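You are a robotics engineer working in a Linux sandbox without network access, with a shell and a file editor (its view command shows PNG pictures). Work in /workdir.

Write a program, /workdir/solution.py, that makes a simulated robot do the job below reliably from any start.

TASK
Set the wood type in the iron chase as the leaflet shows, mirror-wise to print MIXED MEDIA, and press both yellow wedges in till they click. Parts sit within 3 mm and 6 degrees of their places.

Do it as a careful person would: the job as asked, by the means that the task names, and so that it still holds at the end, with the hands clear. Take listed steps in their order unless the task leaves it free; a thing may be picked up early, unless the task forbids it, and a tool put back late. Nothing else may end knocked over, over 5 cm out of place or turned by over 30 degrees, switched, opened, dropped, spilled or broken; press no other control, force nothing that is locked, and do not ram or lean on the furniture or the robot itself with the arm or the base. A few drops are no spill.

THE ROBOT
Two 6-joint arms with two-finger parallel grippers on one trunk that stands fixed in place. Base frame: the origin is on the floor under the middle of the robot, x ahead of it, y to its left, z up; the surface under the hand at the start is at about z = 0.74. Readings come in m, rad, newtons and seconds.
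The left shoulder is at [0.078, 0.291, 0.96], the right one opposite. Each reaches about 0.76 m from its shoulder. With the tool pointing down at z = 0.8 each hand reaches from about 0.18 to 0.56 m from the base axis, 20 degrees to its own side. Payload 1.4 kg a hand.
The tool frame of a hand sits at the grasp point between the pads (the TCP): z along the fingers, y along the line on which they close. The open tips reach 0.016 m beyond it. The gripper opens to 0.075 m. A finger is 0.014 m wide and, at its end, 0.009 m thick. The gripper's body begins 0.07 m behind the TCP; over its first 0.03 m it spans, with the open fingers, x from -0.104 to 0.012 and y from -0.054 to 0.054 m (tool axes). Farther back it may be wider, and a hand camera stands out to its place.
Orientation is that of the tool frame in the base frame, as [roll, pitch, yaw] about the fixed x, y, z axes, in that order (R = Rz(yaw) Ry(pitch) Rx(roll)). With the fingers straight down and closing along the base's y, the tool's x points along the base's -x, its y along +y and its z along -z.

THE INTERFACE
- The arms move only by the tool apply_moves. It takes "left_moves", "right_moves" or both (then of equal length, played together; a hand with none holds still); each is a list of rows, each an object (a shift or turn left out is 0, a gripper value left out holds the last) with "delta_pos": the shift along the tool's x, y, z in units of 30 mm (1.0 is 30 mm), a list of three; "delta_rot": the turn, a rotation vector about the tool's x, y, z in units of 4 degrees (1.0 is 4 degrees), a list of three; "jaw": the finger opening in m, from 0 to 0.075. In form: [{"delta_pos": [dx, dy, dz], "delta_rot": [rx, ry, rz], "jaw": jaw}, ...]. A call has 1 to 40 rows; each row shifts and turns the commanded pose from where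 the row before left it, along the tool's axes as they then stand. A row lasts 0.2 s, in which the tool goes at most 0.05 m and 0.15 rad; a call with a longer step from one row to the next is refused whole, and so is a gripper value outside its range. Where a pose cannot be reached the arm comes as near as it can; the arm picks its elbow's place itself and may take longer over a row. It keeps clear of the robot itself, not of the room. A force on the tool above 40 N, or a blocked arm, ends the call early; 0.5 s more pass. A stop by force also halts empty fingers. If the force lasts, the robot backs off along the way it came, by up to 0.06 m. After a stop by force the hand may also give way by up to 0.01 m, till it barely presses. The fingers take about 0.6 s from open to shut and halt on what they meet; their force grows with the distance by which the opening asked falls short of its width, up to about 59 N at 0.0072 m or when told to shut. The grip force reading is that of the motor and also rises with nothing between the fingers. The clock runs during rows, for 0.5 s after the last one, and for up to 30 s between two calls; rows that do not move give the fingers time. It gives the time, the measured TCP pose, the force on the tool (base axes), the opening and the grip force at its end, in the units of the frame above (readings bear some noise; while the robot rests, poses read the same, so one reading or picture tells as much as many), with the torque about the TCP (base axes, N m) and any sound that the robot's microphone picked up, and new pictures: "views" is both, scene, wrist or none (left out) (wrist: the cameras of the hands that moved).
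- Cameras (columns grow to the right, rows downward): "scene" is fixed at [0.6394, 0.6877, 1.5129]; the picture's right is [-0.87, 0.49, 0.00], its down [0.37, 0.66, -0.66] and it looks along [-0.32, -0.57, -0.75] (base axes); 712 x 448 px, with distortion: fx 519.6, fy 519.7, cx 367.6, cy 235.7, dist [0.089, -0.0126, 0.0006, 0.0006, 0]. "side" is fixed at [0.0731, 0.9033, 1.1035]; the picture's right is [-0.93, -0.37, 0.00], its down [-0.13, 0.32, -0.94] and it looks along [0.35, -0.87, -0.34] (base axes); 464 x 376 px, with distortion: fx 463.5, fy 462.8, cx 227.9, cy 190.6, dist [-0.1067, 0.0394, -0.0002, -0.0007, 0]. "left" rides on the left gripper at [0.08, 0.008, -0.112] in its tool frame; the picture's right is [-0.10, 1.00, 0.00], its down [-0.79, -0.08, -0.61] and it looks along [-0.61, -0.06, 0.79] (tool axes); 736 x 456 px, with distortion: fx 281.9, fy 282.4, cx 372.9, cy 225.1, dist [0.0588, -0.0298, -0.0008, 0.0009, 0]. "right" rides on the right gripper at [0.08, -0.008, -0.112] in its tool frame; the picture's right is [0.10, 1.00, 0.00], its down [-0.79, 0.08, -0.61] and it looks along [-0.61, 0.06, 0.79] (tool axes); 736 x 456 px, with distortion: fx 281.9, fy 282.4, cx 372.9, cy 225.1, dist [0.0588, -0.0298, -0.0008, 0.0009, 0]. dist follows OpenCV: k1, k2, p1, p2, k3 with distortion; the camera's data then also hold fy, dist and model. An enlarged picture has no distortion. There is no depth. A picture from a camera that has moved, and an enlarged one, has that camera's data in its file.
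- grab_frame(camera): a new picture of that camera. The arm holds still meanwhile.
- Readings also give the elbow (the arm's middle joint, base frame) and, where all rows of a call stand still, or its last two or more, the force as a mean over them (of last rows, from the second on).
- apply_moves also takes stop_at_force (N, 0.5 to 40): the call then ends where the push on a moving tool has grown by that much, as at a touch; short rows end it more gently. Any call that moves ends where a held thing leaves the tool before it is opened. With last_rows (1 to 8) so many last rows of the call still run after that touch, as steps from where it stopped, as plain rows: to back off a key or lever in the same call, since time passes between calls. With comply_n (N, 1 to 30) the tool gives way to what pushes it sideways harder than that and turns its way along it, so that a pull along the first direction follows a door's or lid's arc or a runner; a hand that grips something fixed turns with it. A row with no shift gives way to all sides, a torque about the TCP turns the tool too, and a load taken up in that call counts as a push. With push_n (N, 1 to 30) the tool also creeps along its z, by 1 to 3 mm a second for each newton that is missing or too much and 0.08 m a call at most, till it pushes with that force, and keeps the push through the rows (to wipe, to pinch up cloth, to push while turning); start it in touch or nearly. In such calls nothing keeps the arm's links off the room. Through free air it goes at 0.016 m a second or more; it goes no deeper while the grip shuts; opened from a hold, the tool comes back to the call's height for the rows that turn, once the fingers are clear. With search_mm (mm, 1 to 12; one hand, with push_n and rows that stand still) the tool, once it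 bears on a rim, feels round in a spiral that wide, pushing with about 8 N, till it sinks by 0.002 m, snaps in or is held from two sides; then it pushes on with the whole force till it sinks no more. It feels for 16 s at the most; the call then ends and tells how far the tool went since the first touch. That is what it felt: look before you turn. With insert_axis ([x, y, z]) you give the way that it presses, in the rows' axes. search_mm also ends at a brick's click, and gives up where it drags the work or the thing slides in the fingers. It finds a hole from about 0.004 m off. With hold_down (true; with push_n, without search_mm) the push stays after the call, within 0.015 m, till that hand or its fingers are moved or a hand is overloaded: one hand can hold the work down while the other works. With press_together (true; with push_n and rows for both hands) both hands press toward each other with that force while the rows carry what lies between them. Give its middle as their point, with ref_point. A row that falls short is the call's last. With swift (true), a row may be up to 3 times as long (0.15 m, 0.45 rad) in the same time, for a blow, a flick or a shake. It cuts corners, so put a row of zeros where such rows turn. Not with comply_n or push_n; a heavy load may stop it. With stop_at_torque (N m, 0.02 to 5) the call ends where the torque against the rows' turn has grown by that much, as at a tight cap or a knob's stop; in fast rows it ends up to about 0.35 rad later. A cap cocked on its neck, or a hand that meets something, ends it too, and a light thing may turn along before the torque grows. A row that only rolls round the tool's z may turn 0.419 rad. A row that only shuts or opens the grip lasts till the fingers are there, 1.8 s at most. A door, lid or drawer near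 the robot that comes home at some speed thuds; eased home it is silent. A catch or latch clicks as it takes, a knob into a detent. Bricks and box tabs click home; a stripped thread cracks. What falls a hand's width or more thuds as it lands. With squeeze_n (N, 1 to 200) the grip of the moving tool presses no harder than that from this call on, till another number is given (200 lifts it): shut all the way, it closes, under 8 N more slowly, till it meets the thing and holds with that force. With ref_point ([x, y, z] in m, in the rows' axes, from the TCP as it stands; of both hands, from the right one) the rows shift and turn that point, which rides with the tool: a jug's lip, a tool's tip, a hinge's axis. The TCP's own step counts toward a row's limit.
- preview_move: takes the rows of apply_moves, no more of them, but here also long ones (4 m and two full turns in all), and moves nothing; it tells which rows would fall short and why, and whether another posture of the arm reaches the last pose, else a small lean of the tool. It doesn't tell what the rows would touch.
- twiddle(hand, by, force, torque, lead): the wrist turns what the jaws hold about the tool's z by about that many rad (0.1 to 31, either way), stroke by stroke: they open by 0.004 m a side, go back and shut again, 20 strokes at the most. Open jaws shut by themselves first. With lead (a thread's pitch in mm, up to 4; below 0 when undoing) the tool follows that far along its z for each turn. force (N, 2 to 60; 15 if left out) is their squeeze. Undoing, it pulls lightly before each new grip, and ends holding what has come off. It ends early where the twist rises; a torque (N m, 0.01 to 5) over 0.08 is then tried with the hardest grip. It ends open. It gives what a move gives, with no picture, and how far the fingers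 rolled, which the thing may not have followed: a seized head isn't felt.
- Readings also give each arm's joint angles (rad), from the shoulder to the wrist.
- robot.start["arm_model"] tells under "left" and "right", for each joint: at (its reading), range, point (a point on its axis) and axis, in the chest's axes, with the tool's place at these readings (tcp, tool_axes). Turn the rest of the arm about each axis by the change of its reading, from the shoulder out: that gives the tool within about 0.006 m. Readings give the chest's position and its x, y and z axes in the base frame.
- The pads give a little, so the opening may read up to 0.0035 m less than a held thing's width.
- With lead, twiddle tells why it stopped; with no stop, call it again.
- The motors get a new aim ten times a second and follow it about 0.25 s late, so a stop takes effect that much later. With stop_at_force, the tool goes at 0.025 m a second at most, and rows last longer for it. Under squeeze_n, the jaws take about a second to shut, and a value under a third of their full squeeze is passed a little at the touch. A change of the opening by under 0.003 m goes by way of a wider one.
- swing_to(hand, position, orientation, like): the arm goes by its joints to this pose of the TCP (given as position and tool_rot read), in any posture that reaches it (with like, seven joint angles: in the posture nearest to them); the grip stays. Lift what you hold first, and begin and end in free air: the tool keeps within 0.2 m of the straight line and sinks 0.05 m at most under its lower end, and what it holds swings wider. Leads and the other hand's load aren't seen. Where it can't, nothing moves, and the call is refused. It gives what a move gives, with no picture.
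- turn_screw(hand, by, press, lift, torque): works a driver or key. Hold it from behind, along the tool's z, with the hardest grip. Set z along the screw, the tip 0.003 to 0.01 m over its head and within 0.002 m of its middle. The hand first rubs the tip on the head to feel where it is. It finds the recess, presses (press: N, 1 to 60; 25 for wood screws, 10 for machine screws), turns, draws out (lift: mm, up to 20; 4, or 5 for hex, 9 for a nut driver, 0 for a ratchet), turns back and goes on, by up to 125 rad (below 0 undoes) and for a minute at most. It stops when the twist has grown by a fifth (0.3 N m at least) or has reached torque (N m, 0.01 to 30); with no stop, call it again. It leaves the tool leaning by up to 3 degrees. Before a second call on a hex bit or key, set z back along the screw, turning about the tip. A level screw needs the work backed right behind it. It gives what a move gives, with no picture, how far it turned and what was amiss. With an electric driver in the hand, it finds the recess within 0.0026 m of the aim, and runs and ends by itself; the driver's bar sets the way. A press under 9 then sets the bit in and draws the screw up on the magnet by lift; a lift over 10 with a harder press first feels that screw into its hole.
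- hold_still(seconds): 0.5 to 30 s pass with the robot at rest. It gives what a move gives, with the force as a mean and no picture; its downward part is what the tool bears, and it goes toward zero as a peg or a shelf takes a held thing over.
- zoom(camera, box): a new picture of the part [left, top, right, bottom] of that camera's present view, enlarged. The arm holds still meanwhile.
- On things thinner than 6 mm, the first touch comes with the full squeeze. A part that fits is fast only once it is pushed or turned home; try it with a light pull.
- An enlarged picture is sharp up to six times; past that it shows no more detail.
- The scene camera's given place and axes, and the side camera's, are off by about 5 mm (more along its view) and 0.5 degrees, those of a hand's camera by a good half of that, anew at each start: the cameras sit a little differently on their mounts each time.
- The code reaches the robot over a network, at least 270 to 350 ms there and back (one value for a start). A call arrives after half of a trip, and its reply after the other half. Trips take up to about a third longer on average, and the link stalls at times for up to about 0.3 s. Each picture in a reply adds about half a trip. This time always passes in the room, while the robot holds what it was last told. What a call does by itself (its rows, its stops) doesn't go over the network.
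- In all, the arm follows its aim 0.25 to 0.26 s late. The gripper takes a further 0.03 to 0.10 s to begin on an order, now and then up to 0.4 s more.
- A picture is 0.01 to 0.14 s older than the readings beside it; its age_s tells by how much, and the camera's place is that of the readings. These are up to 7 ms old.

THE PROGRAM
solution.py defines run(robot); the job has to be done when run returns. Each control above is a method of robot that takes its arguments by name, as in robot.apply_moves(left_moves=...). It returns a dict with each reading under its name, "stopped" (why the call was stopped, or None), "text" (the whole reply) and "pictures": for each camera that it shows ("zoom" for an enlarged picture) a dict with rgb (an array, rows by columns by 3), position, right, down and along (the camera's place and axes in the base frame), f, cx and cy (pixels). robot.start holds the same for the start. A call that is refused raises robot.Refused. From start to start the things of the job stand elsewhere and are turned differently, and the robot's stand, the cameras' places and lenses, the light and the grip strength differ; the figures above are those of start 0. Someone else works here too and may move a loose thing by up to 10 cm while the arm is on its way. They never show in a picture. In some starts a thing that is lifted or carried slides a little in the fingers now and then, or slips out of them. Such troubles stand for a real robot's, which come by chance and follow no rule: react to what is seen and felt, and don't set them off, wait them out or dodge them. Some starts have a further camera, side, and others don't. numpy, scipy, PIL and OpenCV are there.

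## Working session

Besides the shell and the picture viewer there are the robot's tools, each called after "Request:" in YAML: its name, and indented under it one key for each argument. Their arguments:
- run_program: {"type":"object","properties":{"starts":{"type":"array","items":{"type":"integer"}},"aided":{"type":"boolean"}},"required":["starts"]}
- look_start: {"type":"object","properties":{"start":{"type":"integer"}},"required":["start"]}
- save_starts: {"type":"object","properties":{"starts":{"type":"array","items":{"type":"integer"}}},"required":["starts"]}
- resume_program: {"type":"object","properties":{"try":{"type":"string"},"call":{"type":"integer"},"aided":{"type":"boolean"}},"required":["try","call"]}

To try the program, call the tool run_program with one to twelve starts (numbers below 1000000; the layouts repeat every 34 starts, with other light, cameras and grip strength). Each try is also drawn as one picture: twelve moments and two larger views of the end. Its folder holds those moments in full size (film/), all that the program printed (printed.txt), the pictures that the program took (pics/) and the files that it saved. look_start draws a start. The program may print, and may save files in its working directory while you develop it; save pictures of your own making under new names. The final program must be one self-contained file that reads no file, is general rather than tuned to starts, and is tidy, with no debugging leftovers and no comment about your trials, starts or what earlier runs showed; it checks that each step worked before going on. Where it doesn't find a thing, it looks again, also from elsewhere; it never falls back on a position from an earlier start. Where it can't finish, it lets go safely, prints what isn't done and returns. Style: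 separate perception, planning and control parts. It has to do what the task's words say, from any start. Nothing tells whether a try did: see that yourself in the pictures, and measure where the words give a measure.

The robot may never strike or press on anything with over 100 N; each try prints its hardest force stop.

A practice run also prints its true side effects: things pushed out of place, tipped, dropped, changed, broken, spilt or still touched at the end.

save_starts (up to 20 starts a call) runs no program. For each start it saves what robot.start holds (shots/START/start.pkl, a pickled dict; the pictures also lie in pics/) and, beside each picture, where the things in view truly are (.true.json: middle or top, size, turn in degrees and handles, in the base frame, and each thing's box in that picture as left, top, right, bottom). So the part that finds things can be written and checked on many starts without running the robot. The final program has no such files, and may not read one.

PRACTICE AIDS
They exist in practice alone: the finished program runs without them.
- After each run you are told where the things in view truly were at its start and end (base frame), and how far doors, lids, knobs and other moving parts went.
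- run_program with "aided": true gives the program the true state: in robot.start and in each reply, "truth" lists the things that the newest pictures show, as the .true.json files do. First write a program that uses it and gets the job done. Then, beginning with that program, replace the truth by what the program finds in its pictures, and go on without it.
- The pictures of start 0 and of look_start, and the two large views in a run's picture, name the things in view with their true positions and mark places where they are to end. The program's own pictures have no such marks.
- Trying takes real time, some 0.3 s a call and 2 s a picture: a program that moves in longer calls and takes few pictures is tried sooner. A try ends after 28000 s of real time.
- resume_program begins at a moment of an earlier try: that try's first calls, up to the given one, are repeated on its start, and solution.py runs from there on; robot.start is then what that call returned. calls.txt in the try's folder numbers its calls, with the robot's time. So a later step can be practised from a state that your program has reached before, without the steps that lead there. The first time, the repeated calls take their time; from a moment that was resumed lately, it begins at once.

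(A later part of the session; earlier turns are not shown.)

```bash
cd /workdir && cat src/d_search.py
```

```text
# ======================================================================================
# Perception: searching a picture
# ======================================================================================

CELL = 2.5 * MM
MAP_CORNER, MAP_SHAPE = np.array([0.10, -0.72]), (304, 576)
MAP_POINTS = MAP_CORNER + CELL * np.moveaxis(np.indices(MAP_SHAPE), 0, -1)
CLOSE_FIT, WIDE_FIT = (3, 2, 2, 1.5, 1.2, 1.2), (7, 5, 4, 3, 3, 2, 2, 1.5, 1.2, 1.2)


def overhead(picture, height):
    """The colours of a level plane on the map's grid, and the cells that the picture shows."""
    points = np.dstack([MAP_POINTS, np.full(MAP_SHAPE, height)])
    pixels = picture.project(points)
    steep = unit(picture.camera[:3, 3] - points)[..., 2] > 0.35
    return picture.sample(pixels), picture.shows(pixels) & steep


def peaks(response, spacing, least):
    """Cells where the response is highest within the spacing, the strongest first."""
    size = int(spacing / CELL) * 2 + 1
    cells = np.argwhere((response >= cv2.dilate(response, np.ones((size, size)))) & (response > least))
    return sorted(map(tuple, cells), key=lambda cell: -response[cell])


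def lumps(picture, region, known):
    """Points of the region where the colours are as busy as on a small part, the busiest first;
    what the known boxes cover does not count."""
    colours, seen = overhead(picture, MAT_TOP + 20 * MM)
    if not (seen & region).any():
        return []
    red, green, blue = np.moveaxis(colours, -1, 0)
    busy = np.max([np.abs(channel - cv2.GaussianBlur(channel, (0, 0), 4 * MM / CELL))
                   for channel in (red, 1.5 * blue - 0.75 * red, 1.5 * (green - blue))], 0)
    cells = np.c_[MAP_POINTS[seen], np.full(seen.sum(), MAT_TOP + 20 * MM)]
    eye = picture.camera[:3, 3]
    busy[seen] *= ~behind_boxes(cells + 0.05 * unit(cells - eye), eye, known)
    total, weight = (cv2.GaussianBlur((image * seen).astype(np.float32), (0, 0), 12 * MM / CELL) for image in (busy, 1))
    response = total / (weight + 0.05) / (np.median(colours[seen]) + 20) * (seen & region)
    return [np.r_[MAP_POINTS[cell], MAT_TOP + 20 * MM] for cell in peaks(response.astype(np.float32), 16 * MM, 0.11)]


def strips(picture, region, length, width, height):
    """Poses of the three most marked reddish strips of this size in the region."""
    colours, seen = overhead(picture, MAT_TOP + height)
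    redness = ((colours[..., 0] - colours[..., 1]) / (colours.sum(-1) + 30) * seen).astype(np.float32)
    side, across = max(MAP_SHAPE), round((width + 8 * MM) / CELL)
    best, best_angle = np.zeros(MAP_SHAPE, np.float32), np.zeros(MAP_SHAPE)
    for angle in range(0, 180, 5):
        spin = cv2.getRotationMatrix2D((MAP_SHAPE[1] / 2, MAP_SHAPE[0] / 2), angle, 1)
        spin[1, 2] += (side - MAP_SHAPE[0]) / 2
        turned = cv2.blur(cv2.warpAffine(redness, spin, (side, side)), (3, int(width / CELL) - 1))
        ridge = turned - np.maximum(np.roll(turned, across, 0), np.roll(turned, -across, 0))
        ridge = cv2.blur(np.sqrt(np.maximum(ridge - 0.02, 0)), (int(length / CELL), 1))
        ridge = cv2.warpAffine(ridge, spin, MAP_SHAPE[::-1], flags=cv2.WARP_INVERSE_MAP | cv2.INTER_LINEAR)
        best_angle[ridge > best] = 90 - angle
        best = np.maximum(best, ridge)
    return [shift(*MAP_POINTS[cell], MAT_TOP) @ turn(Z, best_angle[cell] * DEG)
            for cell in peaks((best * region).astype(np.float32), 0.04, 0.15)[:3]]


def slide(picture, outline, frame, radius, blockers=(), heights=(0.0,), points=60):
    """The shift of an outline, level within the radius, that suits the picture best, and how well."""
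    edges = visible_edges(picture, outline, frame, blockers)
    if edges.share < 0.2:
        return 0.0, frame
    shrink = max(1, round(1.2 * picture.detail(frame[:3, 3])))
    falls, some = picture.colour_falls(shrink), slice(None, None, max(1, len(edges.trust) // points))
    steps = np.linspace(-radius, radius, 2 * int(radius / (1.4 * MM)) + 1)
    shifts = np.stack(np.meshgrid(steps, steps, heights), -1).reshape(-1, 3)
    placed, pixel = apply(frame, edges.point[some]), edges.pixel[some, None]
    slopes = (picture.project(placed[:, None] + MM * np.eye(3)) - pixel) / MM
    columns, rows = np.moveaxis(((pixel + shifts @ slopes) / shrink + 0.5).astype(int), -1, 0)
    cells = np.clip(rows, 0, falls.shape[0] - 1) * falls.shape[1] + np.clip(columns, 0, falls.shape[1] - 1)
    plain = ~edges.colour[some].any(1)
    colour = np.where(plain[:, None], 0.2, edges.colour[some])
    weights = (edges.across[some, :, None] * colour[:, None]).reshape(-1, 6, 1).astype(np.float32)
    strength = (falls.reshape(-1, 6).take(cells, 0) @ weights)[..., 0]
    strength[plain] = np.abs(strength[plain])
    total = edges.trust[some] @ (strength / (np.abs(strength) + 0.12)) / edges.trust[some].sum()
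    return float(total.max()), pose(shifts[total.argmax()]) @ frame


def is_yellow(colours):
    """Which colours are a wedge's yellow; it pales in bright light."""
    _, green, blue = colours.T
    return green - blue > np.minimum(0.34, 0.42 - 0.00085 * green) * (green + blue + 20)


def is_yellow_at(picture, point):
    around = point + np.c_[np.reshape(np.indices((7, 7)).T - 3, (-1, 2)) * 3 * MM, np.full(49, -5 * MM)]
    return is_yellow(picture.sample(picture.project(around)[None])[0]).mean() > 0.15


def is_green(red, green, blue):
    return (green > 1.1 * red + 3) & (green > blue)


def top_colours(picture, kind, frame, extent=0.3):
    """Colours at the visible points of the inner part of that face of a part which points up."""
    points = np.array(list(itertools.product(np.linspace(-extent, extent, 5), repeat=3)))
    up = np.abs(frame[2, :3]).argmax()
    points[:, up] = 0.5 * np.sign(frame[2, up])
    pixels = picture.project(apply(frame, (points + (0, 0, 0.5)) * kind.size))
    return picture.sample(pixels[None])[0][picture.shows(pixels)]


def has_its_colours(picture, kind, frame):
    """Since other things could lend the edges, a wedge must be yellow on top, a fallen block plain
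    and not yellow, and an upright letter must show none of the mat's green."""
    if kind is WEDGE or frame[2, 2] < 0.3:
        colours = top_colours(picture, kind, frame)
        return (len(colours) >= 20 and (is_yellow(colours).mean() > 0.5) == (kind is WEDGE)
                and (kind is WEDGE or colours[:, 0].std() < 0.2 * colours[:, 0].mean()))
    colours = top_colours(picture, kind, frame, 0.38)
    return kind.outline.stencil is None or (is_green(*colours.T) & (colours[:, 1] > 55)).sum() <= 0.12 * len(colours)


def fit_kind(picture, kind, frame, belief, blockers=(), reaches=WIDE_FIT):
    fit = fit_outline(picture, kind.outline, frame, frame, belief, blockers, reaches)
    fit.score *= has_its_colours(picture, kind, fit.frame)
    return fit


def best_fit(picture, guesses, radius, belief, blockers=(), keep=3):
    """The best of several (kind, pose) guesses: all are slid into place, the most promising are fitted."""
    slid = sorted(((*slide(picture, kind.outline, frame, radius, blockers), kind) for kind, frame in guesses),
                  key=lambda entry: -entry[0])
    fits = [(kind, fit_kind(picture, kind, frame, belief, blockers)) for _, frame, kind in slid[:keep]]
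    return max(fits, key=lambda entry: entry[1].score, default=(None, Fit(np.eye(4))))


def refit(picture, kind, frame, radius, belief, blockers=(), swing=0.0):
    """Finds a thing again near where it was, turned by up to the swing."""
    turns = np.arange(-(swing // (5 * DEG)), swing // (5 * DEG) + 1) * 5 * DEG
    guesses = [(kind, pose(frame[:3, 3], rotation(Z * angle) @ frame[:3, :3])) for angle in turns]
    return best_fit(picture, guesses, radius, belief, blockers, keep=2)[1]


def refit_long(picture, outline, frame, radius, belief, blockers=()):
    """Finds a long thing again: first by its long edges, then lengthwise by the few edges across it."""
    def merit(moved):
        edges = visible_edges(picture, outline, moved, blockers)
        if len(edges.index) == 0:
            return 0.0
        reach = max(1.0, 0.5 * picture.detail(moved[:3, 3]))
        offset, strength = find_edges(picture, edges, reach)
        crosswise = np.abs(outline.tangent[edges.index, 0]) < 0.5
        return (edges.trust * (strength * np.exp(-0.5 * (offset / reach) ** 2) - 0.15))[crosswise].sum()

    _, slid = slide(picture, outline, frame, radius, blockers, np.linspace(-0.6, 0.6, 7) * radius, 150)
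    fit = max((fit_outline(picture, outline, start, frame, belief, blockers, WIDE_FIT) for start in (frame, slid)),
              key=lambda fit: fit.score)
    level = fit.frame @ shift(-(inverse(frame) @ fit.frame)[0, 3])
    along = max(np.arange(-1.5 * radius, 1.5 * radius, MM), key=lambda x: merit(level @ shift(x)) - abs(x) / 0.03)
    return max(fit_outline(picture, outline, level @ shift(along), frame, belief, blockers, CLOSE_FIT), fit,
               key=lambda fit: fit.score)


def try_leaning(picture, kind, fit, blockers=()):
    """Fits a part once more from several leans, since it may rest on an edge."""
    top, fits = shift(z=kind.size[2]), [fit]
    for axis in (X, -X, Y, -Y):
        start = pose(apply(fit.frame, top[:3, 3]), rotation(axis * 12 * DEG) @ fit.frame[:3, :3]) @ inverse(top)
        fits.append(fit_kind(picture, kind, start, stiffness(6, 8), blockers))
    return max(fits, key=lambda other: other.score + 0.04 * (other is fit))


def guesses_at(picture, point, kind, rests, floors):
    """Poses of a kind, resting in these ways at these heights, in which its top appears where the point does."""
    for rest, floor in itertools.product(rests, floors):
        top = picture.point_at(picture.project(point), floor + np.abs(rest[2, :3]) @ kind.size)
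        for angle in np.arange(0, (kind.period if abs(rest[2, 2]) > 0.9 else 2 * np.pi) - 0.01, 15 * DEG):
            yield kind, shift(*top[:2], floor) @ turn(Z, angle) @ rest


def identify(picture, point, kinds, floors, blockers=()):
    """Which of the kinds is near the point, and how: a wedge in any way, a block only upright."""
    yellow = is_yellow_at(picture, point)
    guesses = [guess for kind in kinds if (kind is WEDGE) == yellow
               for guess in guesses_at(picture, point, kind, kind.rests()[:4 if yellow else 1], floors)]
    kind, fit = best_fit(picture, guesses, 14 * MM, stiffness(6, 6), blockers, keep=3 + len(floors) + 2 * yellow)
    return kind, try_leaning(picture, kind, fit, blockers) if 0.45 < fit.score < 0.8 else fit


def shows_figure(picture, kind, frame):
    """Whether a block's figure faces the camera; a wedge needs none to be told apart."""
    return kind is WEDGE or unit(picture.camera[:3, 3] - apply(frame, kind.size * Z)) @ frame[:3, 2] > 0.2


def evidence(picture, kind, fit):
    """A fit's score, which counts for less if it rests on a block's body alone."""
    return fit.score - 0.1 * (not shows_figure(picture, kind, fit.frame))


def identify_fallen(picture, point, kind, floors, blockers=()):
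    """How a block of this kind lies near the point if it has fallen over: first its box, then its figure's side."""
    guesses = list(guesses_at(picture, point, kind, kind.rests()[1:4], floors))
    box = best_fit(picture, guesses, 16 * MM, stiffness(5, 5), blockers, keep=8)[1]
    halves = [about(kind.size * (0, 0, 0.5), turn(axis, np.pi)) for axis in (X, Y, Z)]
    fits = [fit_kind(picture, kind, box.frame @ half, stiffness(4, 4), blockers) for half in halves if box.score > 0.5]
    return max([box] + fits, key=lambda fit: evidence(picture, kind, fit))


def identify_leaning(picture, point, kinds, floor, blockers=()):
    """Which of the kinds leans steeply near the point, and how."""
    guesses = [guess for kind in kinds if (kind is WEDGE) == is_yellow_at(picture, point)
               for guess in guesses_at(picture, point, kind, kind.leans(), [floor])]
    return best_fit(picture, guesses, 16 * MM, stiffness(6, 8), blockers, keep=12)


def squared_up(hold, kind):
    """A part's pose in the tool's frame once the pads have centred it and turned it square to them."""
    middle, across = kind.size * (0, 0, 0.5), hold[:3, np.abs(hold[1, :3]).argmax()]
    skew = np.cross(across * np.sign(across[1]), Y)
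    squaring = rotation(unit(skew) * np.arcsin(np.linalg.norm(skew)))
    return pose(apply(hold, middle) * (1, 0, 1), squaring @ hold[:3, :3]) @ pose(-middle)


def fit_held(picture, kind, tool, hold, blockers=()):
    """Fits a part between the pads, where it can only have slid along them or rolled between them."""
    across = np.abs(hold[1, :3]) > 0.7
    belief = stiffness(np.where(across, 1, 4), np.where(across, 1.5 if kind is BAR else 5, 1.5))
    best = unmoved = fit_kind(picture, kind, tool @ hold, belief, blockers)
    for roll, drop in itertools.product((0, -8, 8), (0, 5)):
        if best.score < 0.75:
            start = tool @ about(FINGERTIP - 4 * MM * Z, turn(Y, roll * DEG)) @ shift(z=drop * MM) @ hold
            fit = refit(picture, kind, start, 6 * MM, belief, blockers)
            if fit.score > best.score and mismatch(fit.frame, tool @ hold) < 16 * MM:
                best = fit
    return best if best.score > max(unmoved.score + 0.1, 0.7) else unmoved


def find_chase(picture, region):
    marks = strips(picture, region, 0.06, 0.011, 0.017)
    guesses = [(CHASE, mark @ turn(Z, angle * DEG) @ inverse(RED_MARK))
               for mark in marks for angle in (-4, 0, 4, 176, 180, 184)]
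    return best_fit(picture, guesses, 14 * MM, stiffness(20, 4))[1]


def find_bar(picture, region, blockers=()):
    """Finds the bar; it is taken to lie on its narrow side only if that fits clearly better."""
    frames = [strip @ shift(along) @ turn(Z, angle * DEG) for strip in strips(picture, region, 0.186, 0.018, 0.010)
              for along in (-0.025, 0, 0.025) for angle in (-2, 0, 2)]
    flat, on_edge = (best_fit(picture, [(BAR, frame @ rest) for frame in frames], 14 * MM, stiffness(6, (5, 3, 5)),
                              blockers)[1] for rest in BAR.rests()[::2])
    return on_edge if on_edge.score > flat.score + 0.08 else flat


def find_mount(data, side, gap):
    """Where the camera sits on the hand, from the fingers' edges in its picture."""
    picture = Picture(data)
    picture.camera = nominal_mount(side)
    fit = fit_outline(picture, finger_outline(gap), np.eye(4), np.eye(4), stiffness(2.7, 0.3), reaches=WIDE_FIT)
    return Fit(inverse(fit.frame) @ picture.camera, fit.score)
```

```bash
cd /workdir && cat src/e_world.py
```

```text
# ======================================================================================
# Perception: the table and what lies on it
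# ======================================================================================

EVERYWHERE = np.ones(MAP_SHAPE, bool)
LEAFLET_HALF, LEAFLET_SLOPE = 0.213, 58 * DEG
SURE, IN_VIEW = 0.72, 0.35


def mean_of_views(views, measure):
    """For each cell of the map, the mean vote (-1 to 1) on its colour in the views that show it."""
    votes = sum(np.clip(measure(*np.moveaxis(colours + 1, -1, 0)), -1, 1) * seen for colours, seen in views)
    return (votes / np.maximum(sum(seen.astype(int) for _, seen in views), 1)).astype(np.float32)


def greenness(red, green, _):
    return 20 * (green - red) / (green + red + 20)


def whiteness(red, green, blue):
    return np.maximum(np.min([(blue / red - 0.7) / 0.2, (1.16 - green / red) / 0.1, (red - 70) / 70], 0), -0.2)


def mat_pattern(x, y):
    return (np.abs(x) < MAT_HALF[0]) & (np.abs(y) < MAT_HALF[1])


def leaflet_pattern(x, y):
    """Plus one on the lowest strip of the leaflet, and minus one before that strip and beside it."""
    strip, along = (x > 0) & (x < 0.025), np.abs(y) < LEAFLET_HALF
    return np.sign(x) * along * (np.abs(x) < 0.025) - strip * ~along * (np.abs(y) < LEAFLET_HALF + 0.08)


def best_match(votes, pattern, headings, allowed):
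    """The level pose, at an allowed cell, in which a pattern over its x and y agrees best with the votes."""
    around, options = CELL * (np.indices((241, 361)).T - (120, 180)), []
    for way in (turn(Z, angle) for angle in headings):
        kernel = pattern(*(around @ way[:2, :2]).T).astype(np.float32)
        agreement = cv2.filter2D(votes, -1, kernel, borderType=cv2.BORDER_CONSTANT)[allowed]
        options.append((agreement.max(), shift(*MAP_POINTS[allowed][agreement.argmax()], MAT_TOP) @ way))
    return max(options, key=lambda option: option[0])[1]


def map_in(frame):
    """The x and the y of the map's cells in a level frame."""
    return np.moveaxis((MAP_POINTS - frame[:2, 3]) @ frame[:2, :2], -1, 0)


class Table:
    """The mat, with its x axis toward the leaflet, the leaning leaflet, and where parts may lie."""

    def __init__(self, pictures):
        views = [overhead(picture, MAT_TOP) for picture in pictures]
        self.mat = best_match(mean_of_views(views, greenness), mat_pattern, np.arange(-15, 15, 0.5) * DEG, EVERYWHERE)
        ahead, aside = map_in(self.mat)
        foot = best_match(mean_of_views(views, whiteness), leaflet_pattern, [heading(self.mat)],
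                          (np.abs(ahead - MAT_HALF[0] - 0.02) < 0.06) & (np.abs(aside) < MAT_HALF[1] / 2))
        self.leaflet = foot @ turn(Y, -LEAFLET_SLOPE)
        beyond, across = map_in(foot)
        behind = (beyond > 5 * MM) & (np.abs(across) < LEAFLET_HALF + 0.01 + beyond)
        self.region = (np.abs(ahead) < MAT_HALF[0] + 0.11) & (np.abs(aside) < MAT_HALF[1] + 0.11) & ~behind

    def stand(self, slack=0.0):
        """The leaflet's stand as a box, with a margin at its sides that slack (0 to 1) uses up."""
        half = LEAFLET_HALF + 20 * MM * np.clip(1 - slack, 0, 1)
        return self.leaflet, np.array([-0.02, -half, -0.3]), np.array([0.34, half, 3 * MM])

    def inset(self, points):
        """How far points lie inside the mat's edge."""
        return (MAT_HALF - np.abs(apply(inverse(self.mat), points)[..., :2])).min(-1)


@dataclass(eq=False)
class Part:
    """A part, where it was last seen and how well, and the place that it has taken."""
    kind: Kind
    frame: np.ndarray
    quality: float = 0.0
    place: Place = None

    def middle(self):
        return apply(self.frame, self.kind.size * (0, 0, 0.5))

    def box(self, margin=0.0):
        return self.kind.box(self.frame, margin)

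    def stance(self):
        """The frame under the part that is turned as the part is, but for quarter turns that bring z up."""
        up = np.abs(self.frame[2, :3]).argmax()
        z_axis = np.eye(3)[up] * np.sign(self.frame[2, up])
        y_axis = X if up == 1 else Y
        way = pose(matrix=np.c_[np.cross(y_axis, z_axis), y_axis, z_axis])
        size = np.abs(way[:3, :3]).T @ self.kind.size
        return shift(z=self.kind.size[2] / 2) @ way @ shift(z=-size[2] / 2), size

    def has_fallen(self):
        return self.stance()[0][2, 2] < 0.5

    def overlaps(self, others):
        return any(box_distance(other.box(), self.middle()) <= 0 for other in others)

    def crowds(self, others):
        corners = apply(self.frame, self.kind.points())
        return any(box_distance(other.box(), corners).min() < 20 * MM for other in others)


def view_quality(picture, point):
    """Pixels to a millimetre on a level face at the point, in the direction where they are fewest."""
    return picture.detail(point) * max(unit(picture.camera[:3, 3] - point)[2], 0)


class World:
    """All that is known about the things on the table, and for each kind the grips that have failed on it."""

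    def __init__(self, table, chase):
        self.table, self.chase, self.parts, self.failed_grips = table, chase, [], defaultdict(list)

    # ---- what is where ----

    def missing(self):
        return NEEDED - Counter(part.kind for part in self.parts)

    def holder(self, place):
        return next((part for part in self.parts if part.place is place), None)

    def loose(self, kind=None):
        return [part for part in self.parts if part.place is None and kind in (None, part.kind)]

    def forget(self, part):
        self.parts = [other for other in self.parts if other is not part]

    def drop_doubles(self):
        """Loose parts that take up the same room as another are one with it; the best seen is kept."""
        for part in sorted(self.loose(), key=lambda part: part.quality):
            if part.overlaps(other for other in self.parts if other is not part):
                self.forget(part)

    def beside_chase(self, point):
        """How far a point is from the chase, seen from above; negative over it."""
        return (np.abs(apply(inverse(self.chase), point)[:2]) - CHASE.size[:2] / 2).max()

    def hugs_chase(self, bar):
        """Whether the bar lies on the mat with no room for a finger between it and the chase, at either end."""
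        return all(5 * MM < self.beside_chase(apply(bar.frame, end * X)) < 26 * MM for end in (-0.07, 0.07))

    def inside(self):
        return [part for part in self.parts if self.beside_chase(part.middle()) < 0]

    def floors(self, point):
        """The heights at which a part near the point may rest."""
        if self.beside_chase(point) > 10 * MM:
            return [MAT_TOP - MM]
        return self.chase[2, 3] + np.array([BED_FLOOR, CHASE.size[2], 28 * MM])

    def offset(self, part, place):
        return inverse(self.chase @ place.frame) @ part.frame

    def bedded(self, part):
        """The pose of a set part, put level on the chase's floor."""
        off = levelled(self.offset(part, part.place))
        return self.chase @ part.place.frame @ raised(off, -off[2, 3])

    def is_seated(self, part, place, highest=6 * MM):
        """Whether a part is down in the chase, so near the place that its neighbours will push it home."""
        off = self.offset(part, place)
        underside = apply(off, np.c_[rectangle(*part.kind.size[:2]), np.zeros(4)])
        return (part.kind is place.kind and underside[:, 2].max() < highest + (part.kind is WEDGE) * 2 * MM
                and -9 * MM < off[0, 3] < 5 * MM and abs(off[1, 3]) < (30 if part.kind is BAR else 6) * MM
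                and off[2, 2] > 0.9 and abs(wrap(heading(off), part.kind.period)) < 9 * DEG)

    def row_part(self, place, way):
        """The parts that are set before (-1) or after (1) a place in its row, the nearest first."""
        others = PLACES[PLACES.index(place)::way][1:]
        return [self.holder(other) for other in others if other.row == place.row and self.holder(other)]

    def lag(self, place):
        """By how much the row before a place falls short of being closed up."""
        return max([0.0] + [-self.offset(part, part.place)[0, 3] for part in self.row_part(place, -1)[:1]])

    def bar_gap(self, bar):
        """The widest gap between the bar and where it lies when it bears on a closed-up far row."""
        return -apply(self.offset(bar, bar.place), [(-0.09, 0, 0), (0.09, 0, 0)])[:, 1].min()

    def blockers(self, but=None):
        """Boxes that may hide a part's edges from a camera; those of the bar are lost where type touches it."""
        walls = [(frame, low + 0.7 * MM, high - 0.7 * MM) for frame, low, high in chase_boxes(self.chase)[1:]]
        margin = 1.5 * MM if but and but.kind is BAR else -0.7 * MM
        return walls + [part.box(margin) for part in self.parts if part is not but]

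    def obstacles(self, but=None):
        """Boxes that the hand has to keep clear of; set type counts as deeper, so that no finger rubs along it."""
        return chase_boxes(self.chase) + [
            part.box(np.array([0, 3 * MM, 0]) if part.place and part.kind is not BAR else 0.0)
            for part in self.parts if part is not but]

    # ---- learning from pictures ----

    def fit_chase(self, picture, held=None, radius=12 * MM):
        into, inside = inverse(self.chase), [part for part in self.inside() if part is not held]
        outline = CHASE.outline.carrying([part.kind.box(into @ part.frame, 0.5 * MM) for part in inside])
        blockers = [part.box(0.5 * MM) for part in self.parts if part not in inside]
        fit = refit_long(picture, outline, self.chase, radius, stiffness(5, 1.2), blockers)
        if fit.score < SURE:
            guess = find_chase(picture, self.table.region).frame
            fit = max(fit, refit_long(picture, outline, guess, radius, stiffness(5, 1.2), blockers),
                      key=lambda fit: fit.score)
        return fit

    def track_chase(self, picture, held=None):
        """Corrects the chase's pose, and with it that of the parts inside; False if it is not seen."""
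        fit = self.fit_chase(picture, held)
        change = to_twist(inverse(self.chase) @ fit.frame)
        near = np.linalg.norm(change[:3]) < 10 * MM and np.linalg.norm(change[3:]) < 3 * DEG
        if fit.score < (0.6 if near else SURE) or fit.share < (0.1 if near else 0.3):
            return False
        for part in self.inside():
            if part is not held:
                part.frame = fit.frame @ inverse(self.chase) @ part.frame
        self.chase = fit.frame
        return True

    def measure(self, picture, part):
        """Fits a part afresh near its known pose; a set part is taken to have moved only on good evidence."""
        blockers, unmoved = self.blockers(part), Fit(part.frame)
        if part.kind is BAR:
            return self.measure_bar(picture, part, blockers)
        if part.place:
            start = self.bedded(part) if part.quality else part.frame
            unmoved = refit(picture, part.kind, start, 6 * MM, stiffness(3, 3), blockers)
            if unmoved.score > SURE:
                return unmoved
        fit = refit(picture, part.kind, part.frame, 16 * MM, stiffness(6, 4), blockers, swing=6 * DEG)
        if 0.4 < fit.score < 0.8:
            fit = try_leaning(picture, part.kind, fit, blockers)
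        return fit if fit.score > unmoved.score + 0.08 else unmoved

    def measure_bar(self, picture, bar, blockers):
        """Fits the bar; its distance is hard to tell from its end, so on the mat it is tied to the mat's height."""
        start, belief = bar.frame, stiffness((12, 6, 4), (2, 2, 4))
        if lean(start) < 6 * DEG:
            start, height = levelled(start), start[2, 3] - MAT_TOP
            if height < 5 * MM and min(self.table.inset(bar.middle()), self.beside_chase(bar.middle())) > 0:
                start, belief = raised(start, -height), stiffness((12, 6, 1.5), (1.5, 1.5, 4))
        if bar.place:
            return refit_long(picture, BAR.outline, start, 5 * MM, stiffness((6, 4, 2), (0.7, 1.5, 3)), blockers)
        return refit_long(picture, BAR.outline, start, 14 * MM, belief, blockers)

    def share_in_view(self, picture, part):
        return visible_edges(picture, part.kind.outline, part.frame, self.blockers(part)).share

    def review(self, picture, parts):
        """Measures those of the parts that are in view and lists the ones seen.

        A loose part that is missed is forgotten at once.  A set one that is missed, or seems out of
        its place, is at first only doubted, by a quality of nil.
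        """
        seen = []
        for part in list(parts):
            quality, share = view_quality(picture, part.middle()), self.share_in_view(picture, part)
            if quality < min(0.8 * part.quality, 0.9) or share < IN_VIEW:
                continue
            fit, trusted = self.measure(picture, part), part.place and part.quality
            strayed = trusted and not self.is_seated(Part(part.kind, fit.frame), part.place)
            if fit.is_fair() and not strayed:
                if quality > 0.7 * part.quality or distance(fit.frame, part.frame) > 8 * MM:
                    part.frame, part.quality = fit.frame, quality
                seen.append(part)
            elif quality > 0.7 and share > 0.6:
                if not trusted:
                    self.forget(part)
                part.quality = 0.0
        return seen

    def review_around(self, picture, part):
        """Measures a part's loose neighbours even if they were once seen better, so that their distances are right."""
        neighbours = [other for other in self.loose() if other is not part and distance(other.frame, part.frame) < 0.12]
        for other in neighbours:
            other.quality = min(other.quality, 0.7)
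        self.review(picture, neighbours)

    def review_type(self, picture):
        """Settles, by a picture in which the chase has been tracked, which parts are in their places."""
        for part in self.review(picture, self.inside()[::-1]):
            part.place = next((place for place in PLACES
                               if self.is_seated(part, place) and self.holder(place) in (None, part)), None)
        for place in PLACES:
            if place.kind in self.missing() and not self.holder(place):
                part = Part(place.kind, self.chase @ place.frame, place=place)
                fit = self.measure(picture, part)
                if self.is_seated(Part(place.kind, fit.frame), place) and self.admit(picture, place.kind, fit, IN_VIEW):
                    self.parts[-1].place = place

    def observe(self, picture):
        """Takes in all that a picture from close by shows."""
        if visible_edges(picture, CHASE.outline, self.chase).share > 0.2 and self.track_chase(picture):
            self.review_type(picture)
        inside = self.inside()
        self.review(picture, [part for part in self.parts if part not in inside])
        self.scan(picture)

    def recognise(self, picture, part):
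        """Tries all kinds and turns on a loose part; False if it has turned out to be of another kind."""
        if part.kind is BAR or part.place:
            return True
        known, blockers, point = self.measure(picture, part), self.blockers(part), part.middle() + 10 * MM * Z
        options = [identify(picture, point, SMALL_KINDS, self.floors(point), blockers)]
        if part.has_fallen() and part.kind is not WEDGE:
            options.append((part.kind, identify_fallen(picture, point, part.kind, self.floors(point), blockers)))
        kind, fit = max(options, key=lambda option: evidence(picture, *option))
        gain = evidence(picture, kind, fit) - evidence(picture, part.kind, known)
        if gain > (0.02 if shows_figure(picture, kind, fit.frame) else 0.15) and fit.score > SURE and fit.share > 0.5:
            if kind is not part.kind:
                self.forget(part)
                self.admit(picture, kind, fit)
                return False
            part.frame = nearest_alike(kind, fit.frame, part.frame)
        return True

    def novelties(self, picture, least_quality):
        """Points at which the picture shows something unknown, as long as small parts are missing."""
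        tried, known = [], None
        while known != len(self.parts):
            known = len(self.parts)
            for point in lumps(picture, self.table.region, [part.box(3 * MM) for part in self.loose()]):
                if (set(self.missing()) - {BAR} and view_quality(picture, point) > least_quality
                        and all(box_distance(part.box(), point - 10 * MM * Z) > 4 * MM for part in self.loose())
                        and all(np.linalg.norm(point - other) > 8 * MM for other in tried)):
                    tried.append(point)
                    yield point

    def scan(self, picture):
        """Looks for the missing parts wherever the picture shows something that is not yet known."""
        if BAR in self.missing():
            self.admit(picture, BAR, find_bar(picture, self.table.region, self.blockers()))
        for point in self.novelties(picture, 0.45):
            wanted = [kind for kind in self.missing() if kind is not BAR]
            self.admit(picture, *identify(picture, point, wanted, self.floors(point), self.blockers()))

    def scan_fallen(self, picture):
        """Looks likewise for missing parts that have fallen over, or that lean on something near."""
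        for point in self.novelties(picture, 1.0):
            kinds, floors, blockers = list(self.missing() - Counter([BAR])), self.floors(point), self.blockers()
            fits = [(kind, identify_fallen(picture, point, kind, floors, blockers))
                    for kind in kinds if kind is not WEDGE]
            if min(box_distance(box, point) for box in blockers) < 30 * MM:
                fits.append(identify_leaning(picture, point, kinds, floors[0], blockers))
            for kind, fit in sorted(fits, key=lambda entry: -entry[1].score):
                if self.admit(picture, kind, fit):
                    break

    def admit(self, picture, kind, fit, least_share=0.55):
        """Adds a well-fitted part if there is room for it, and says whether it did.

        A leaning one must fit better than others, above all an I, for which any dark stripe may pass.
        """
        leaning = (12 if kind is LETTER_I else 22) < lean(fit.frame) / DEG < 72
        if fit.score < SURE + 0.08 * leaning or fit.share < least_share:
            return False
        part = Part(kind, fit.frame, view_quality(picture, fit.frame[:3, 3]))
        if part.overlaps(self.parts) or any(box_distance(box, part.middle()) <= 0 for box in chase_boxes(self.chase)):
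            return False
        self.parts.append(part)
        return True
```

```bash
cd /workdir && cat src/i_job.py
```

```text
# ======================================================================================
# Control: the job
# ======================================================================================

SURVEY = ((0.27, 0.40, 0.99, 5), (0.30, 0.10, 0.98, -10), (0.36, 0.22, 0.95, -25), (0.30, 0.0, 0.95, -30))
TILES, WIDE_VIEW = ([20, 0, 400, 236], [336, 0, 716, 236]), [70, 0, 666, 369]
YAWS = (0.0, 60 * DEG, -60 * DEG)
SQUEEZE, LET_GO = 9 * MM, 14 * MM
PATIENCE = 30


def survey_pose(side, number):
    x, y, z, yaw = SURVEY[number]
    return upright(x, SIDES[side] * y, z, SIDES[side] * yaw * DEG)


def view_for(kind):
    return WIDE_VIEW if kind is BAR else CLOSE_UP


@dataclass
class Load:
    """A part in a hand: the width held, the part's pose in the tool's frame, the tool's pose at taking,
    and whether the part has slid so far that it hangs by its figure."""
    arm: Arm
    part: Part
    width: float
    hold: np.ndarray
    origin: np.ndarray
    hangs: bool = False

    def tool_for(self, frame):
        return frame @ inverse(self.hold)

    def grip(self):
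        return Grip(inverse(self.hold), self.width, self.width + LET_GO)

    def lift(self):
        """How much higher a deeply gripped part must go in for the fingertips to pass over the rim and the bar."""
        depth = self.part.kind.size[2] - apply(inverse(self.hold), hand_points(0)[:-FAR_POINTS])[:, 2].min()
        return np.clip(depth - 9.5 * MM, 0, 3 * MM) * (self.part.kind is not BAR)

    def points(self):
        """Points of the part in the tool's frame, lowered by as much as it may droop."""
        points = apply(self.hold, self.part.kind.points())
        return points + 0.2 * np.abs(points[:, :1]) * Z


class Typesetter:
    def __init__(self, robot):
        self.arms = [Arm(robot, side) for side in SIDES]
        self.world, self.load, self.clicked = None, None, set()
        self.last_seen, self.sought_in_vain, self.yaws = np.array([0.4, 0.0]), Counter(), itertools.cycle(YAWS)

    # ---- getting about ----

    def make_way_for(self, arm):
        for other in self.arms:
            if other is not arm:
                self.park(other)

    def park(self, arm):
        if arm.miss(survey_pose(arm.side, 0)) > 0.04:
            self.travel(arm, survey_pose(arm.side, 0))

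    def travel(self, arm, tool, jaw=None):
        points, load = hand_points(max(arm.gap, jaw or 0)), self.load
        if load:
            points = np.vstack([points, load.points()])
        boxes = self.world.obstacles(load and load.part)
        for _ in range(3):
            arm.follow(route(arm, arm.tool(), tool, points, self.world, boxes), jaw=jaw)
            self.feel_load()
            if arm.miss(tool) < 15 * MM:
                return
            self.rise(arm, 20 * MM)
        raise Setback("the arm does not get where it should")

    def rise(self, arm, height=HOVER, way=Z):
        arm.follow([pose(height * way) @ arm.tool()], 3 * GENTLE, touching=True)

    # ---- looking ----

    def survey(self):
        """Calibrates both arms on the chase, from afar and then from close by, and takes stock of the table."""
        shots, sightings = [], []
        for arm in self.arms:
            arm.follow([survey_pose(arm.side, 0)])
        for arm in self.arms:
            for number in range(len(SURVEY)):
                if number < 2 or not any(seen.side == arm.side for seen in sightings):
                    arm.follow([survey_pose(arm.side, number)])
                    pictures = [arm.look(box) for box in (None, *TILES)]
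                    shots.append((arm, arm.read_joints(), pictures))
                    sightings += arm.sighting(find_chase(pictures[0], EVERYWHERE))
            arm.follow([survey_pose(arm.side, 0)])
        if not sightings:
            raise Stuck("the chase is nowhere to be seen")
        self.adjust(shots, sightings)
        for arm in self.arms:
            found = plan_poke(self.world, [arm], [25 * MM * Z], [], (0, 180))
            if found:
                with suppress(Setback):
                    self.make_way_for(arm)
                    self.travel(arm, self.world.chase @ shift(z=50 * MM) @ found[1])
                    sightings += 3 * arm.sighting(self.world.fit_chase(arm.look(WIDE_VIEW), radius=20 * MM))
        self.adjust(shots, sightings)
        for _, _, (_, *tiles) in shots:
            for picture in tiles:
                self.world.scan(picture)

    def adjust(self, shots, sightings):
        """Sets the arms' offsets by the sightings, and builds the world anew from the (arm, joints, pictures) shots."""
        offsets, frame = calibrate(sightings)
        for arm, joints, pictures in shots:
            arm.offsets = offsets[arm.side]
            for picture in pictures:
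                picture.camera = forward(arm.side, joints + arm.offsets) @ arm.mount
        self.world = World(Table([pictures[0] for _, _, pictures in shots]), frame)

    def look_at(self, point, yaw=0.0, box=CLOSE_UP):
        """A picture of the table around the point, or None if no arm can take one."""
        found = viewpoint(self.world, self.arms, point, yaw)
        if not found:
            return None
        arm, tool = found
        self.make_way_for(arm)
        self.travel(arm, tool, WIDEST)
        return arm.look(box)

    def examine(self, point, yaw=0.0):
        picture = self.look_at(point[:2], yaw)
        if picture:
            self.world.observe(picture)

    def search(self, needed):
        """Looks over the table for the missing parts.

        While the needed kind is not found, it looks from other sides and takes no loose part as known.
        """
        world = self.world
        for yaw in YAWS:
            for point in lookouts(world.table, self.last_seen):
                picture = world.missing() and self.look_at(point, yaw)
                if picture:
                    world.observe(picture)
                    world.scan_fallen(picture)
            if needed not in world.missing() or world.loose(needed):
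                self.sought_in_vain = world.missing()
                return
            for part in world.loose():
                world.forget(part)
        raise Stuck(f"no {needed.name} is to be seen")

    def find_chase_again(self, arm, picture):
        """Tracks the chase in the picture, or else from higher up."""
        held = self.load and self.load.part
        if not self.world.track_chase(picture, held):
            self.rise(arm, 0.06)
            if held:
                held.frame = arm.tool() @ self.load.hold
            if not any(self.world.track_chase(arm.look(box), held) for box in (WIDE_VIEW, None)):
                raise Setback("the chase is not where it was")

    def confirm(self, arm, part, afresh=False):
        """Measures a part from close by, if it is in view; afresh, also its neighbours and its kind."""
        world, picture = self.world, arm.look(view_for(part.kind))
        self.last_seen, part.quality = part.middle()[:2], 0.0
        if world.beside_chase(part.middle()) < 0.04:
            world.track_chase(picture)
        if afresh:
            world.review_around(picture, part)
            if not world.recognise(picture, part):
                raise Surprise(f"what seemed a {part.kind.name} is something else")
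        if world.share_in_view(picture, part) > IN_VIEW and not world.review(picture, [part]):
            world.forget(part)
            world.scan(picture)
            raise Surprise(f"the {part.kind.name} is not where it was")

    def proofread(self):
        """Looks over both halves of the chase, and once more at each part that is then in doubt."""
        for x in (0.045, -0.045):
            self.examine(apply(self.world.chase, (x, 0, 0)))
        for part in self.world.inside():
            if not part.quality:
                self.examine(part.middle())

    # ---- holding ----

    def feel_load(self):
        """Notices by the fingers' opening when the part in the hand has been lost, or nearly so."""
        load = self.load
        narrowing = load.width - load.arm.gap if load else 0.0
        if narrowing > SQUEEZE - 1.5 * MM:
            self.last_seen, self.load = load.arm.tool()[:2, 3], None
            self.world.forget(load.part)
            load.arm.set_jaw(load.width + LET_GO)
            self.rise(load.arm, 25 * MM)
            raise Surprise(f"the {load.part.kind.name} has slipped from the fingers")
        if narrowing > 5.5 * MM and not load.hangs:
            load.hangs = True
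            raise Surprise(f"the {load.part.kind.name} has slid to the fingertips")

    def see_load(self):
        """Measures how the part sits in the fingers, and gives the picture."""
        load = self.load
        picture = load.arm.look(view_for(load.part.kind))
        fit = fit_held(picture, load.part.kind, load.arm.tool(), load.hold, self.world.blockers(load.part))
        if fit.score > 0.55:
            load.hold = inverse(load.arm.tool()) @ fit.frame
        load.part.frame = load.arm.tool() @ load.hold
        return picture

    def take(self, plan):
        arm, part, grip, expected = plan.arm, plan.part, plan.grip, plan.part.frame
        self.make_way_for(arm)
        self.travel(arm, raised(part.frame @ grip.tool, HOVER), grip.opening)
        self.confirm(arm, part, afresh=True)
        moved = part.kind.apart(part.frame, expected)
        if moved > 18 * MM or np.isinf(taking_costs(arm, part, [grip], self.world, 1.3)[0]):
            raise Surprise(f"the {part.kind.name} lies otherwise than thought")
        try:
            self.close_on(arm, part, grip)
        except Setback:
            arm.set_jaw(grip.opening)
            self.rise(arm)
            part.quality = 0.0
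            self.examine(part.middle())
            raise
        hold = squared_up(inverse(arm.tool()) @ part.frame, part.kind)
        self.load, part.place = Load(arm, part, grip.width, hold, arm.tool()), None
        self.rise(arm, CARRY)
        self.feel_load()
        self.see_load()

    def close_on(self, arm, part, grip):
        """Brings the fingers around a part and shuts them; with a slant, the lower one may rest on the mat."""
        arm.settle(raised(part.frame @ grip.tool, 16 * MM + grip.dip), 4 * MM)
        fit = self.world.measure(arm.look(view_for(part.kind)), part)
        expected, part.frame = part.frame, fit.frame if fit.is_fair() else part.frame
        if part.kind.apart(part.frame, expected) > 10 * MM or (fit.score < 0.4 and fit.share > 0.6):
            raise Surprise(f"the {part.kind.name} lies otherwise than thought")
        tool = part.frame @ grip.tool
        arm.settle(raised(tool, 1.5 * grip.dip), 2 * MM, GENTLE)
        if grip.dip:
            arm.follow([raised(tool, -2 * MM)], GENTLE, touching=True)
        height = arm.tool()[2, 3] - tool[2, 3]
        if arm.miss(raised(tool, height)) > 5 * MM or not -5 * MM < height < 4 * MM + grip.dip:
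            raise Setback(f"the fingers do not get around the {part.kind.name}")
        if abs(arm.set_jaw(grip.width - SQUEEZE, pressing=grip.dip > 0) - grip.width + 1.5 * MM) > 3 * MM:
            raise Setback(f"the fingers have missed the {part.kind.name}")

    def let_go(self):
        """Opens the fingers and draws them up along their pads."""
        load, tool = self.load, self.load.arm.tool()
        load.part.frame, load.part.quality, self.load = tool @ load.hold, 0.0, None
        self.last_seen = load.part.middle()[:2]
        load.arm.set_jaw(load.width + LET_GO)
        self.rise(load.arm, HOVER, unit(Z - tool[2, 1] * tool[:3, 1]))

    def put_down(self, spot):
        load, part = self.load, self.load.part
        self.travel(load.arm, raised(load.tool_for(spot), CARRY))
        self.see_load()
        load.arm.follow([raised(load.tool_for(spot), 12 * MM)], 2 * GENTLE)
        load.arm.follow([raised(load.tool_for(spot), -5 * MM)], GENTLE, touching=True)
        self.feel_load()
        self.let_go()
        stance = part.frame @ part.stance()[0]
        part.frame = raised(levelled(stance), MAT_TOP - stance[2, 3]) @ inverse(part.stance()[0])
        self.confirm(load.arm, part)

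    def unload(self):
        """Puts the part in the hand down on a free spot nearby, or else where it came from."""
        load = self.load
        self.see_load()
        spot = nearest_spot(self.world, load.arm, load.part, load.grip())
        self.put_down(load.origin @ load.hold if spot is None else spot)

    def line_up(self, entry, planned):
        """Brings the part in the hand over its place, by sight."""
        load, world = self.load, self.world
        for _ in range(4):
            self.find_chase_again(load.arm, self.see_load())
            if mismatch(load.grip().tool, planned.tool) > 5 * MM and np.isinf(
                    setting_costs(load.arm, entry, [load.grip()], world, load.part, 1.3)[0]):
                raise Surprise(f"the {load.part.kind.name} has shifted in the fingers")
            tool = load.tool_for(world.chase @ way_in(world, entry, load.lift())[0])
            seen_from = load.arm.miss(tool)
            if seen_from > 30 * MM:
                self.travel(load.arm, raised(tool, 12 * MM))
            elif seen_from > 2 * MM:
                load.arm.settle(tool, 2 * MM)
            self.feel_load()
            if seen_from < 20 * MM and load.arm.miss(tool) < 3.5 * MM:
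                return
        raise Setback(f"the {load.part.kind.name} cannot be lined up with its place")

    def set_in(self, entry, planned):
        """Sets the part in the hand in its place; if it rides up on what it should bear on, once more and lower."""
        load, world, place, clicks, dive = self.load, self.world, entry.place, self.load.arm.clicks, 0.0

        def tools():
            return [load.tool_for(world.chase @ frame) for frame in way_in(world, entry, load.lift() - dive)]

        self.travel(load.arm, raised(tools()[0], 12 * MM))
        for _ in range(2):
            self.line_up(entry, planned)
            load.arm.follow(tools()[1:], GENTLE, touching=True)
            self.feel_load()
            world.track_chase(self.see_load(), load.part)
            if place.kind is WEDGE and load.arm.clicks > clicks:
                self.clicked.add(place)
            if place in self.clicked or world.is_seated(load.part, place, 8.5 * MM):
                break
            load.arm.follow([raised(load.arm.tool(), 15 * MM), tools()[0]], 2 * GENTLE, touching=True)
            along, across = world.offset(load.part, place)[:2, 3]
            dive = 3 * MM * (max(along, entry.across(across)) > 2 * MM)
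        else:
            raise Setback(f"the {load.part.kind.name} does not go in")
        self.let_go()
        load.part.place = place
        self.inspect(load.arm, load.part)

    def inspect(self, arm, part):
        """Checks that a part which has just been handled sits in its place, and the type around it too."""
        place, picture = part.place, arm.look(view_for(part.kind))
        self.find_chase_again(arm, picture)
        part.quality = 0.0
        self.world.review_type(picture)
        if not self.world.holder(place):
            raise Setback(f"the {part.kind.name} does not sit right")

    # ---- pushing ----

    def poise(self, points, boxes):
        """Brings shut fingertips over the first of some points of the chase; gives the arm and a tool pose for each."""
        found = plan_poke(self.world, self.arms, points, boxes)
        if not found:
            raise Stuck("no hand reaches into the chase")
        arm, way = found
        over = shift(*points[0][:2], 42 * MM) @ way
        self.make_way_for(arm)
        self.travel(arm, raised(self.world.chase @ over, 20 * MM), 0.0)
        if arm.gap > 3 * MM and arm.set_jaw(0.0) > 3 * MM:
            raise Stuck("the fingers do not shut")
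        for _ in range(2):
            self.find_chase_again(arm, arm.look(WIDE_VIEW))
            arm.settle(self.world.chase @ over, 2 * MM)
        return arm, [self.world.chase @ pose(point) @ way for point in points]

    def push_bar(self, bar):
        """Pushes the bar up against the far row."""
        lying = inverse(self.world.chase) @ bar.frame
        start = (lying[1, 3] - BAR.size[1] / 2 - BED_HALF[1]) / 2
        points = [np.array([0, y, BED_FLOOR + 5 * MM]) for y in (start, bar.place.frame[1, 3] - 17 * MM)]
        arm, (down, near) = self.poise(points, self.world.obstacles(bar))
        arm.follow([down, pose(self.world.chase[:3, 1] * 14 * MM) @ near], GENTLE, touching=True)
        arm.follow([down, raised(down, 0.055)], 2 * GENTLE, touching=True)
        arm.set_jaw(WIDEST)
        bar.frame = self.world.chase @ bar.place.frame
        self.inspect(arm, bar)

    def shunt(self, bar):
        """Pushes the bar lengthwise where it lies too near the chase to be gripped."""
        world = self.world
        arm, (down, on) = self.poise(way_to_shunt(world, bar), world.obstacles(bar))
        arm.follow([down, on], GENTLE, touching=True)
        self.rise(arm, 0.055)
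        self.last_seen = (bar.middle() + on[:3, 3] - down[:3, 3])[:2]
        world.forget(bar)
        world.failed_grips[BAR].clear()
        self.examine(self.last_seen)

    def press(self, wedge):
        """Presses a wedge down, harder and harder, until it clicks."""
        top = apply(inverse(self.world.chase) @ wedge.frame, WEDGE.size * Z) - 1.5 * MM * X
        arm, (touch,) = self.poise([top], chase_boxes(self.world.chase))
        clicks = arm.clicks
        for depth in (12, 22, 35, 50):
            if arm.clicks == clicks:
                arm.follow([raised(touch, -depth * MM)], GENTLE, touching=True)
        arm.follow([raised(touch, HOVER)], 3 * GENTLE, touching=True)
        if arm.clicks > clicks:
            self.clicked.add(wedge.place)
        arm.set_jaw(WIDEST)
        self.inspect(arm, wedge)

    # ---- the whole job ----

    def is_done(self, place):
        part = self.world and self.world.holder(place)
        if part and place.kind is BAR:
            beside = sum(other.row == "near" and bool(self.world.holder(other)) for other in PLACES)
            return beside > 2 or self.world.bar_gap(part) < (4 if beside else 2) * MM
        return bool(part) and (place.kind is not WEDGE or place in self.clicked)

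    def due(self, places):
        """Those of the places that are not done, but for any in a row that is already locked."""
        locked = [place.row for place in self.clicked]
        return [place for place in places if not self.is_done(place) and place.row not in locked]

    def advance(self, place):
        """One step toward getting a place done."""
        world, part = self.world, self.world.holder(place)
        if part:
            return self.push_bar(part) if place.kind is BAR else self.press(part)
        world.drop_doubles()
        if world.missing() - self.sought_in_vain or not world.loose(place.kind):
            return self.search(place.kind)
        plan = plan_move(world, self.arms, place)
        if place is BAR_PLACE and (plan is None or world.failed_grips[BAR]) and world.hugs_chase(*world.loose(BAR)):
            return self.shunt(*world.loose(BAR))
        if plan is None:
            for part in world.loose(place.kind):
                world.forget(part)
                self.examine(part.middle(), next(self.yaws))
            raise Setback(f"no grip is found for the {place.kind.name}")
        try:
            self.take(plan)
            if plan.spot is not None:
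                return self.put_down(plan.spot)
            self.set_in(plan.entry, plan.grip)
        except Setback as setback:
            world.failed_grips[plan.part.kind].append((plan.grip.tool, setback.blame))
            raise
        world.failed_grips[place.kind].clear()

    def complete(self, places):
        """Works at the places, in their order, until a last look finds them all done."""
        most, patience = 0, PATIENCE
        while patience:
            due = self.due(places)
            try:
                if self.load:
                    self.unload()
                elif due:
                    self.advance(due[0])
                else:
                    self.proofread()
                    if not self.due(places):
                        return
            except Setback as setback:
                print(f"Setback: {setback}.")
            done = sum(map(self.is_done, places))
            most, patience = (done, PATIENCE) if done > most else (most, patience - 1)
        raise Stuck("the work makes no headway")

    def withdraw(self):
        """Empties the hands and takes them away from the work."""
        for _ in range(3):
            with suppress(Setback):
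                if self.load:
                    self.unload()
        for arm in self.arms if self.world else []:
            with suppress(Setback):
                self.park(arm)

    def work(self):
        try:
            self.survey()
            self.complete([place for place in PLACES if place.kind is not WEDGE])
            self.complete(PLACES)
        except (Setback, Stuck) as reason:
            print(f"Stopped, since {reason}.")
        self.withdraw()
        undone = [f"{place.kind.name} ({place.row} row)" for place in PLACES if not self.is_done(place)]
        print(f"Not done: {', '.join(undone)}." if undone else "The type is set and both wedges have clicked.")


def run(robot):
    Typesetter(robot).work()
```

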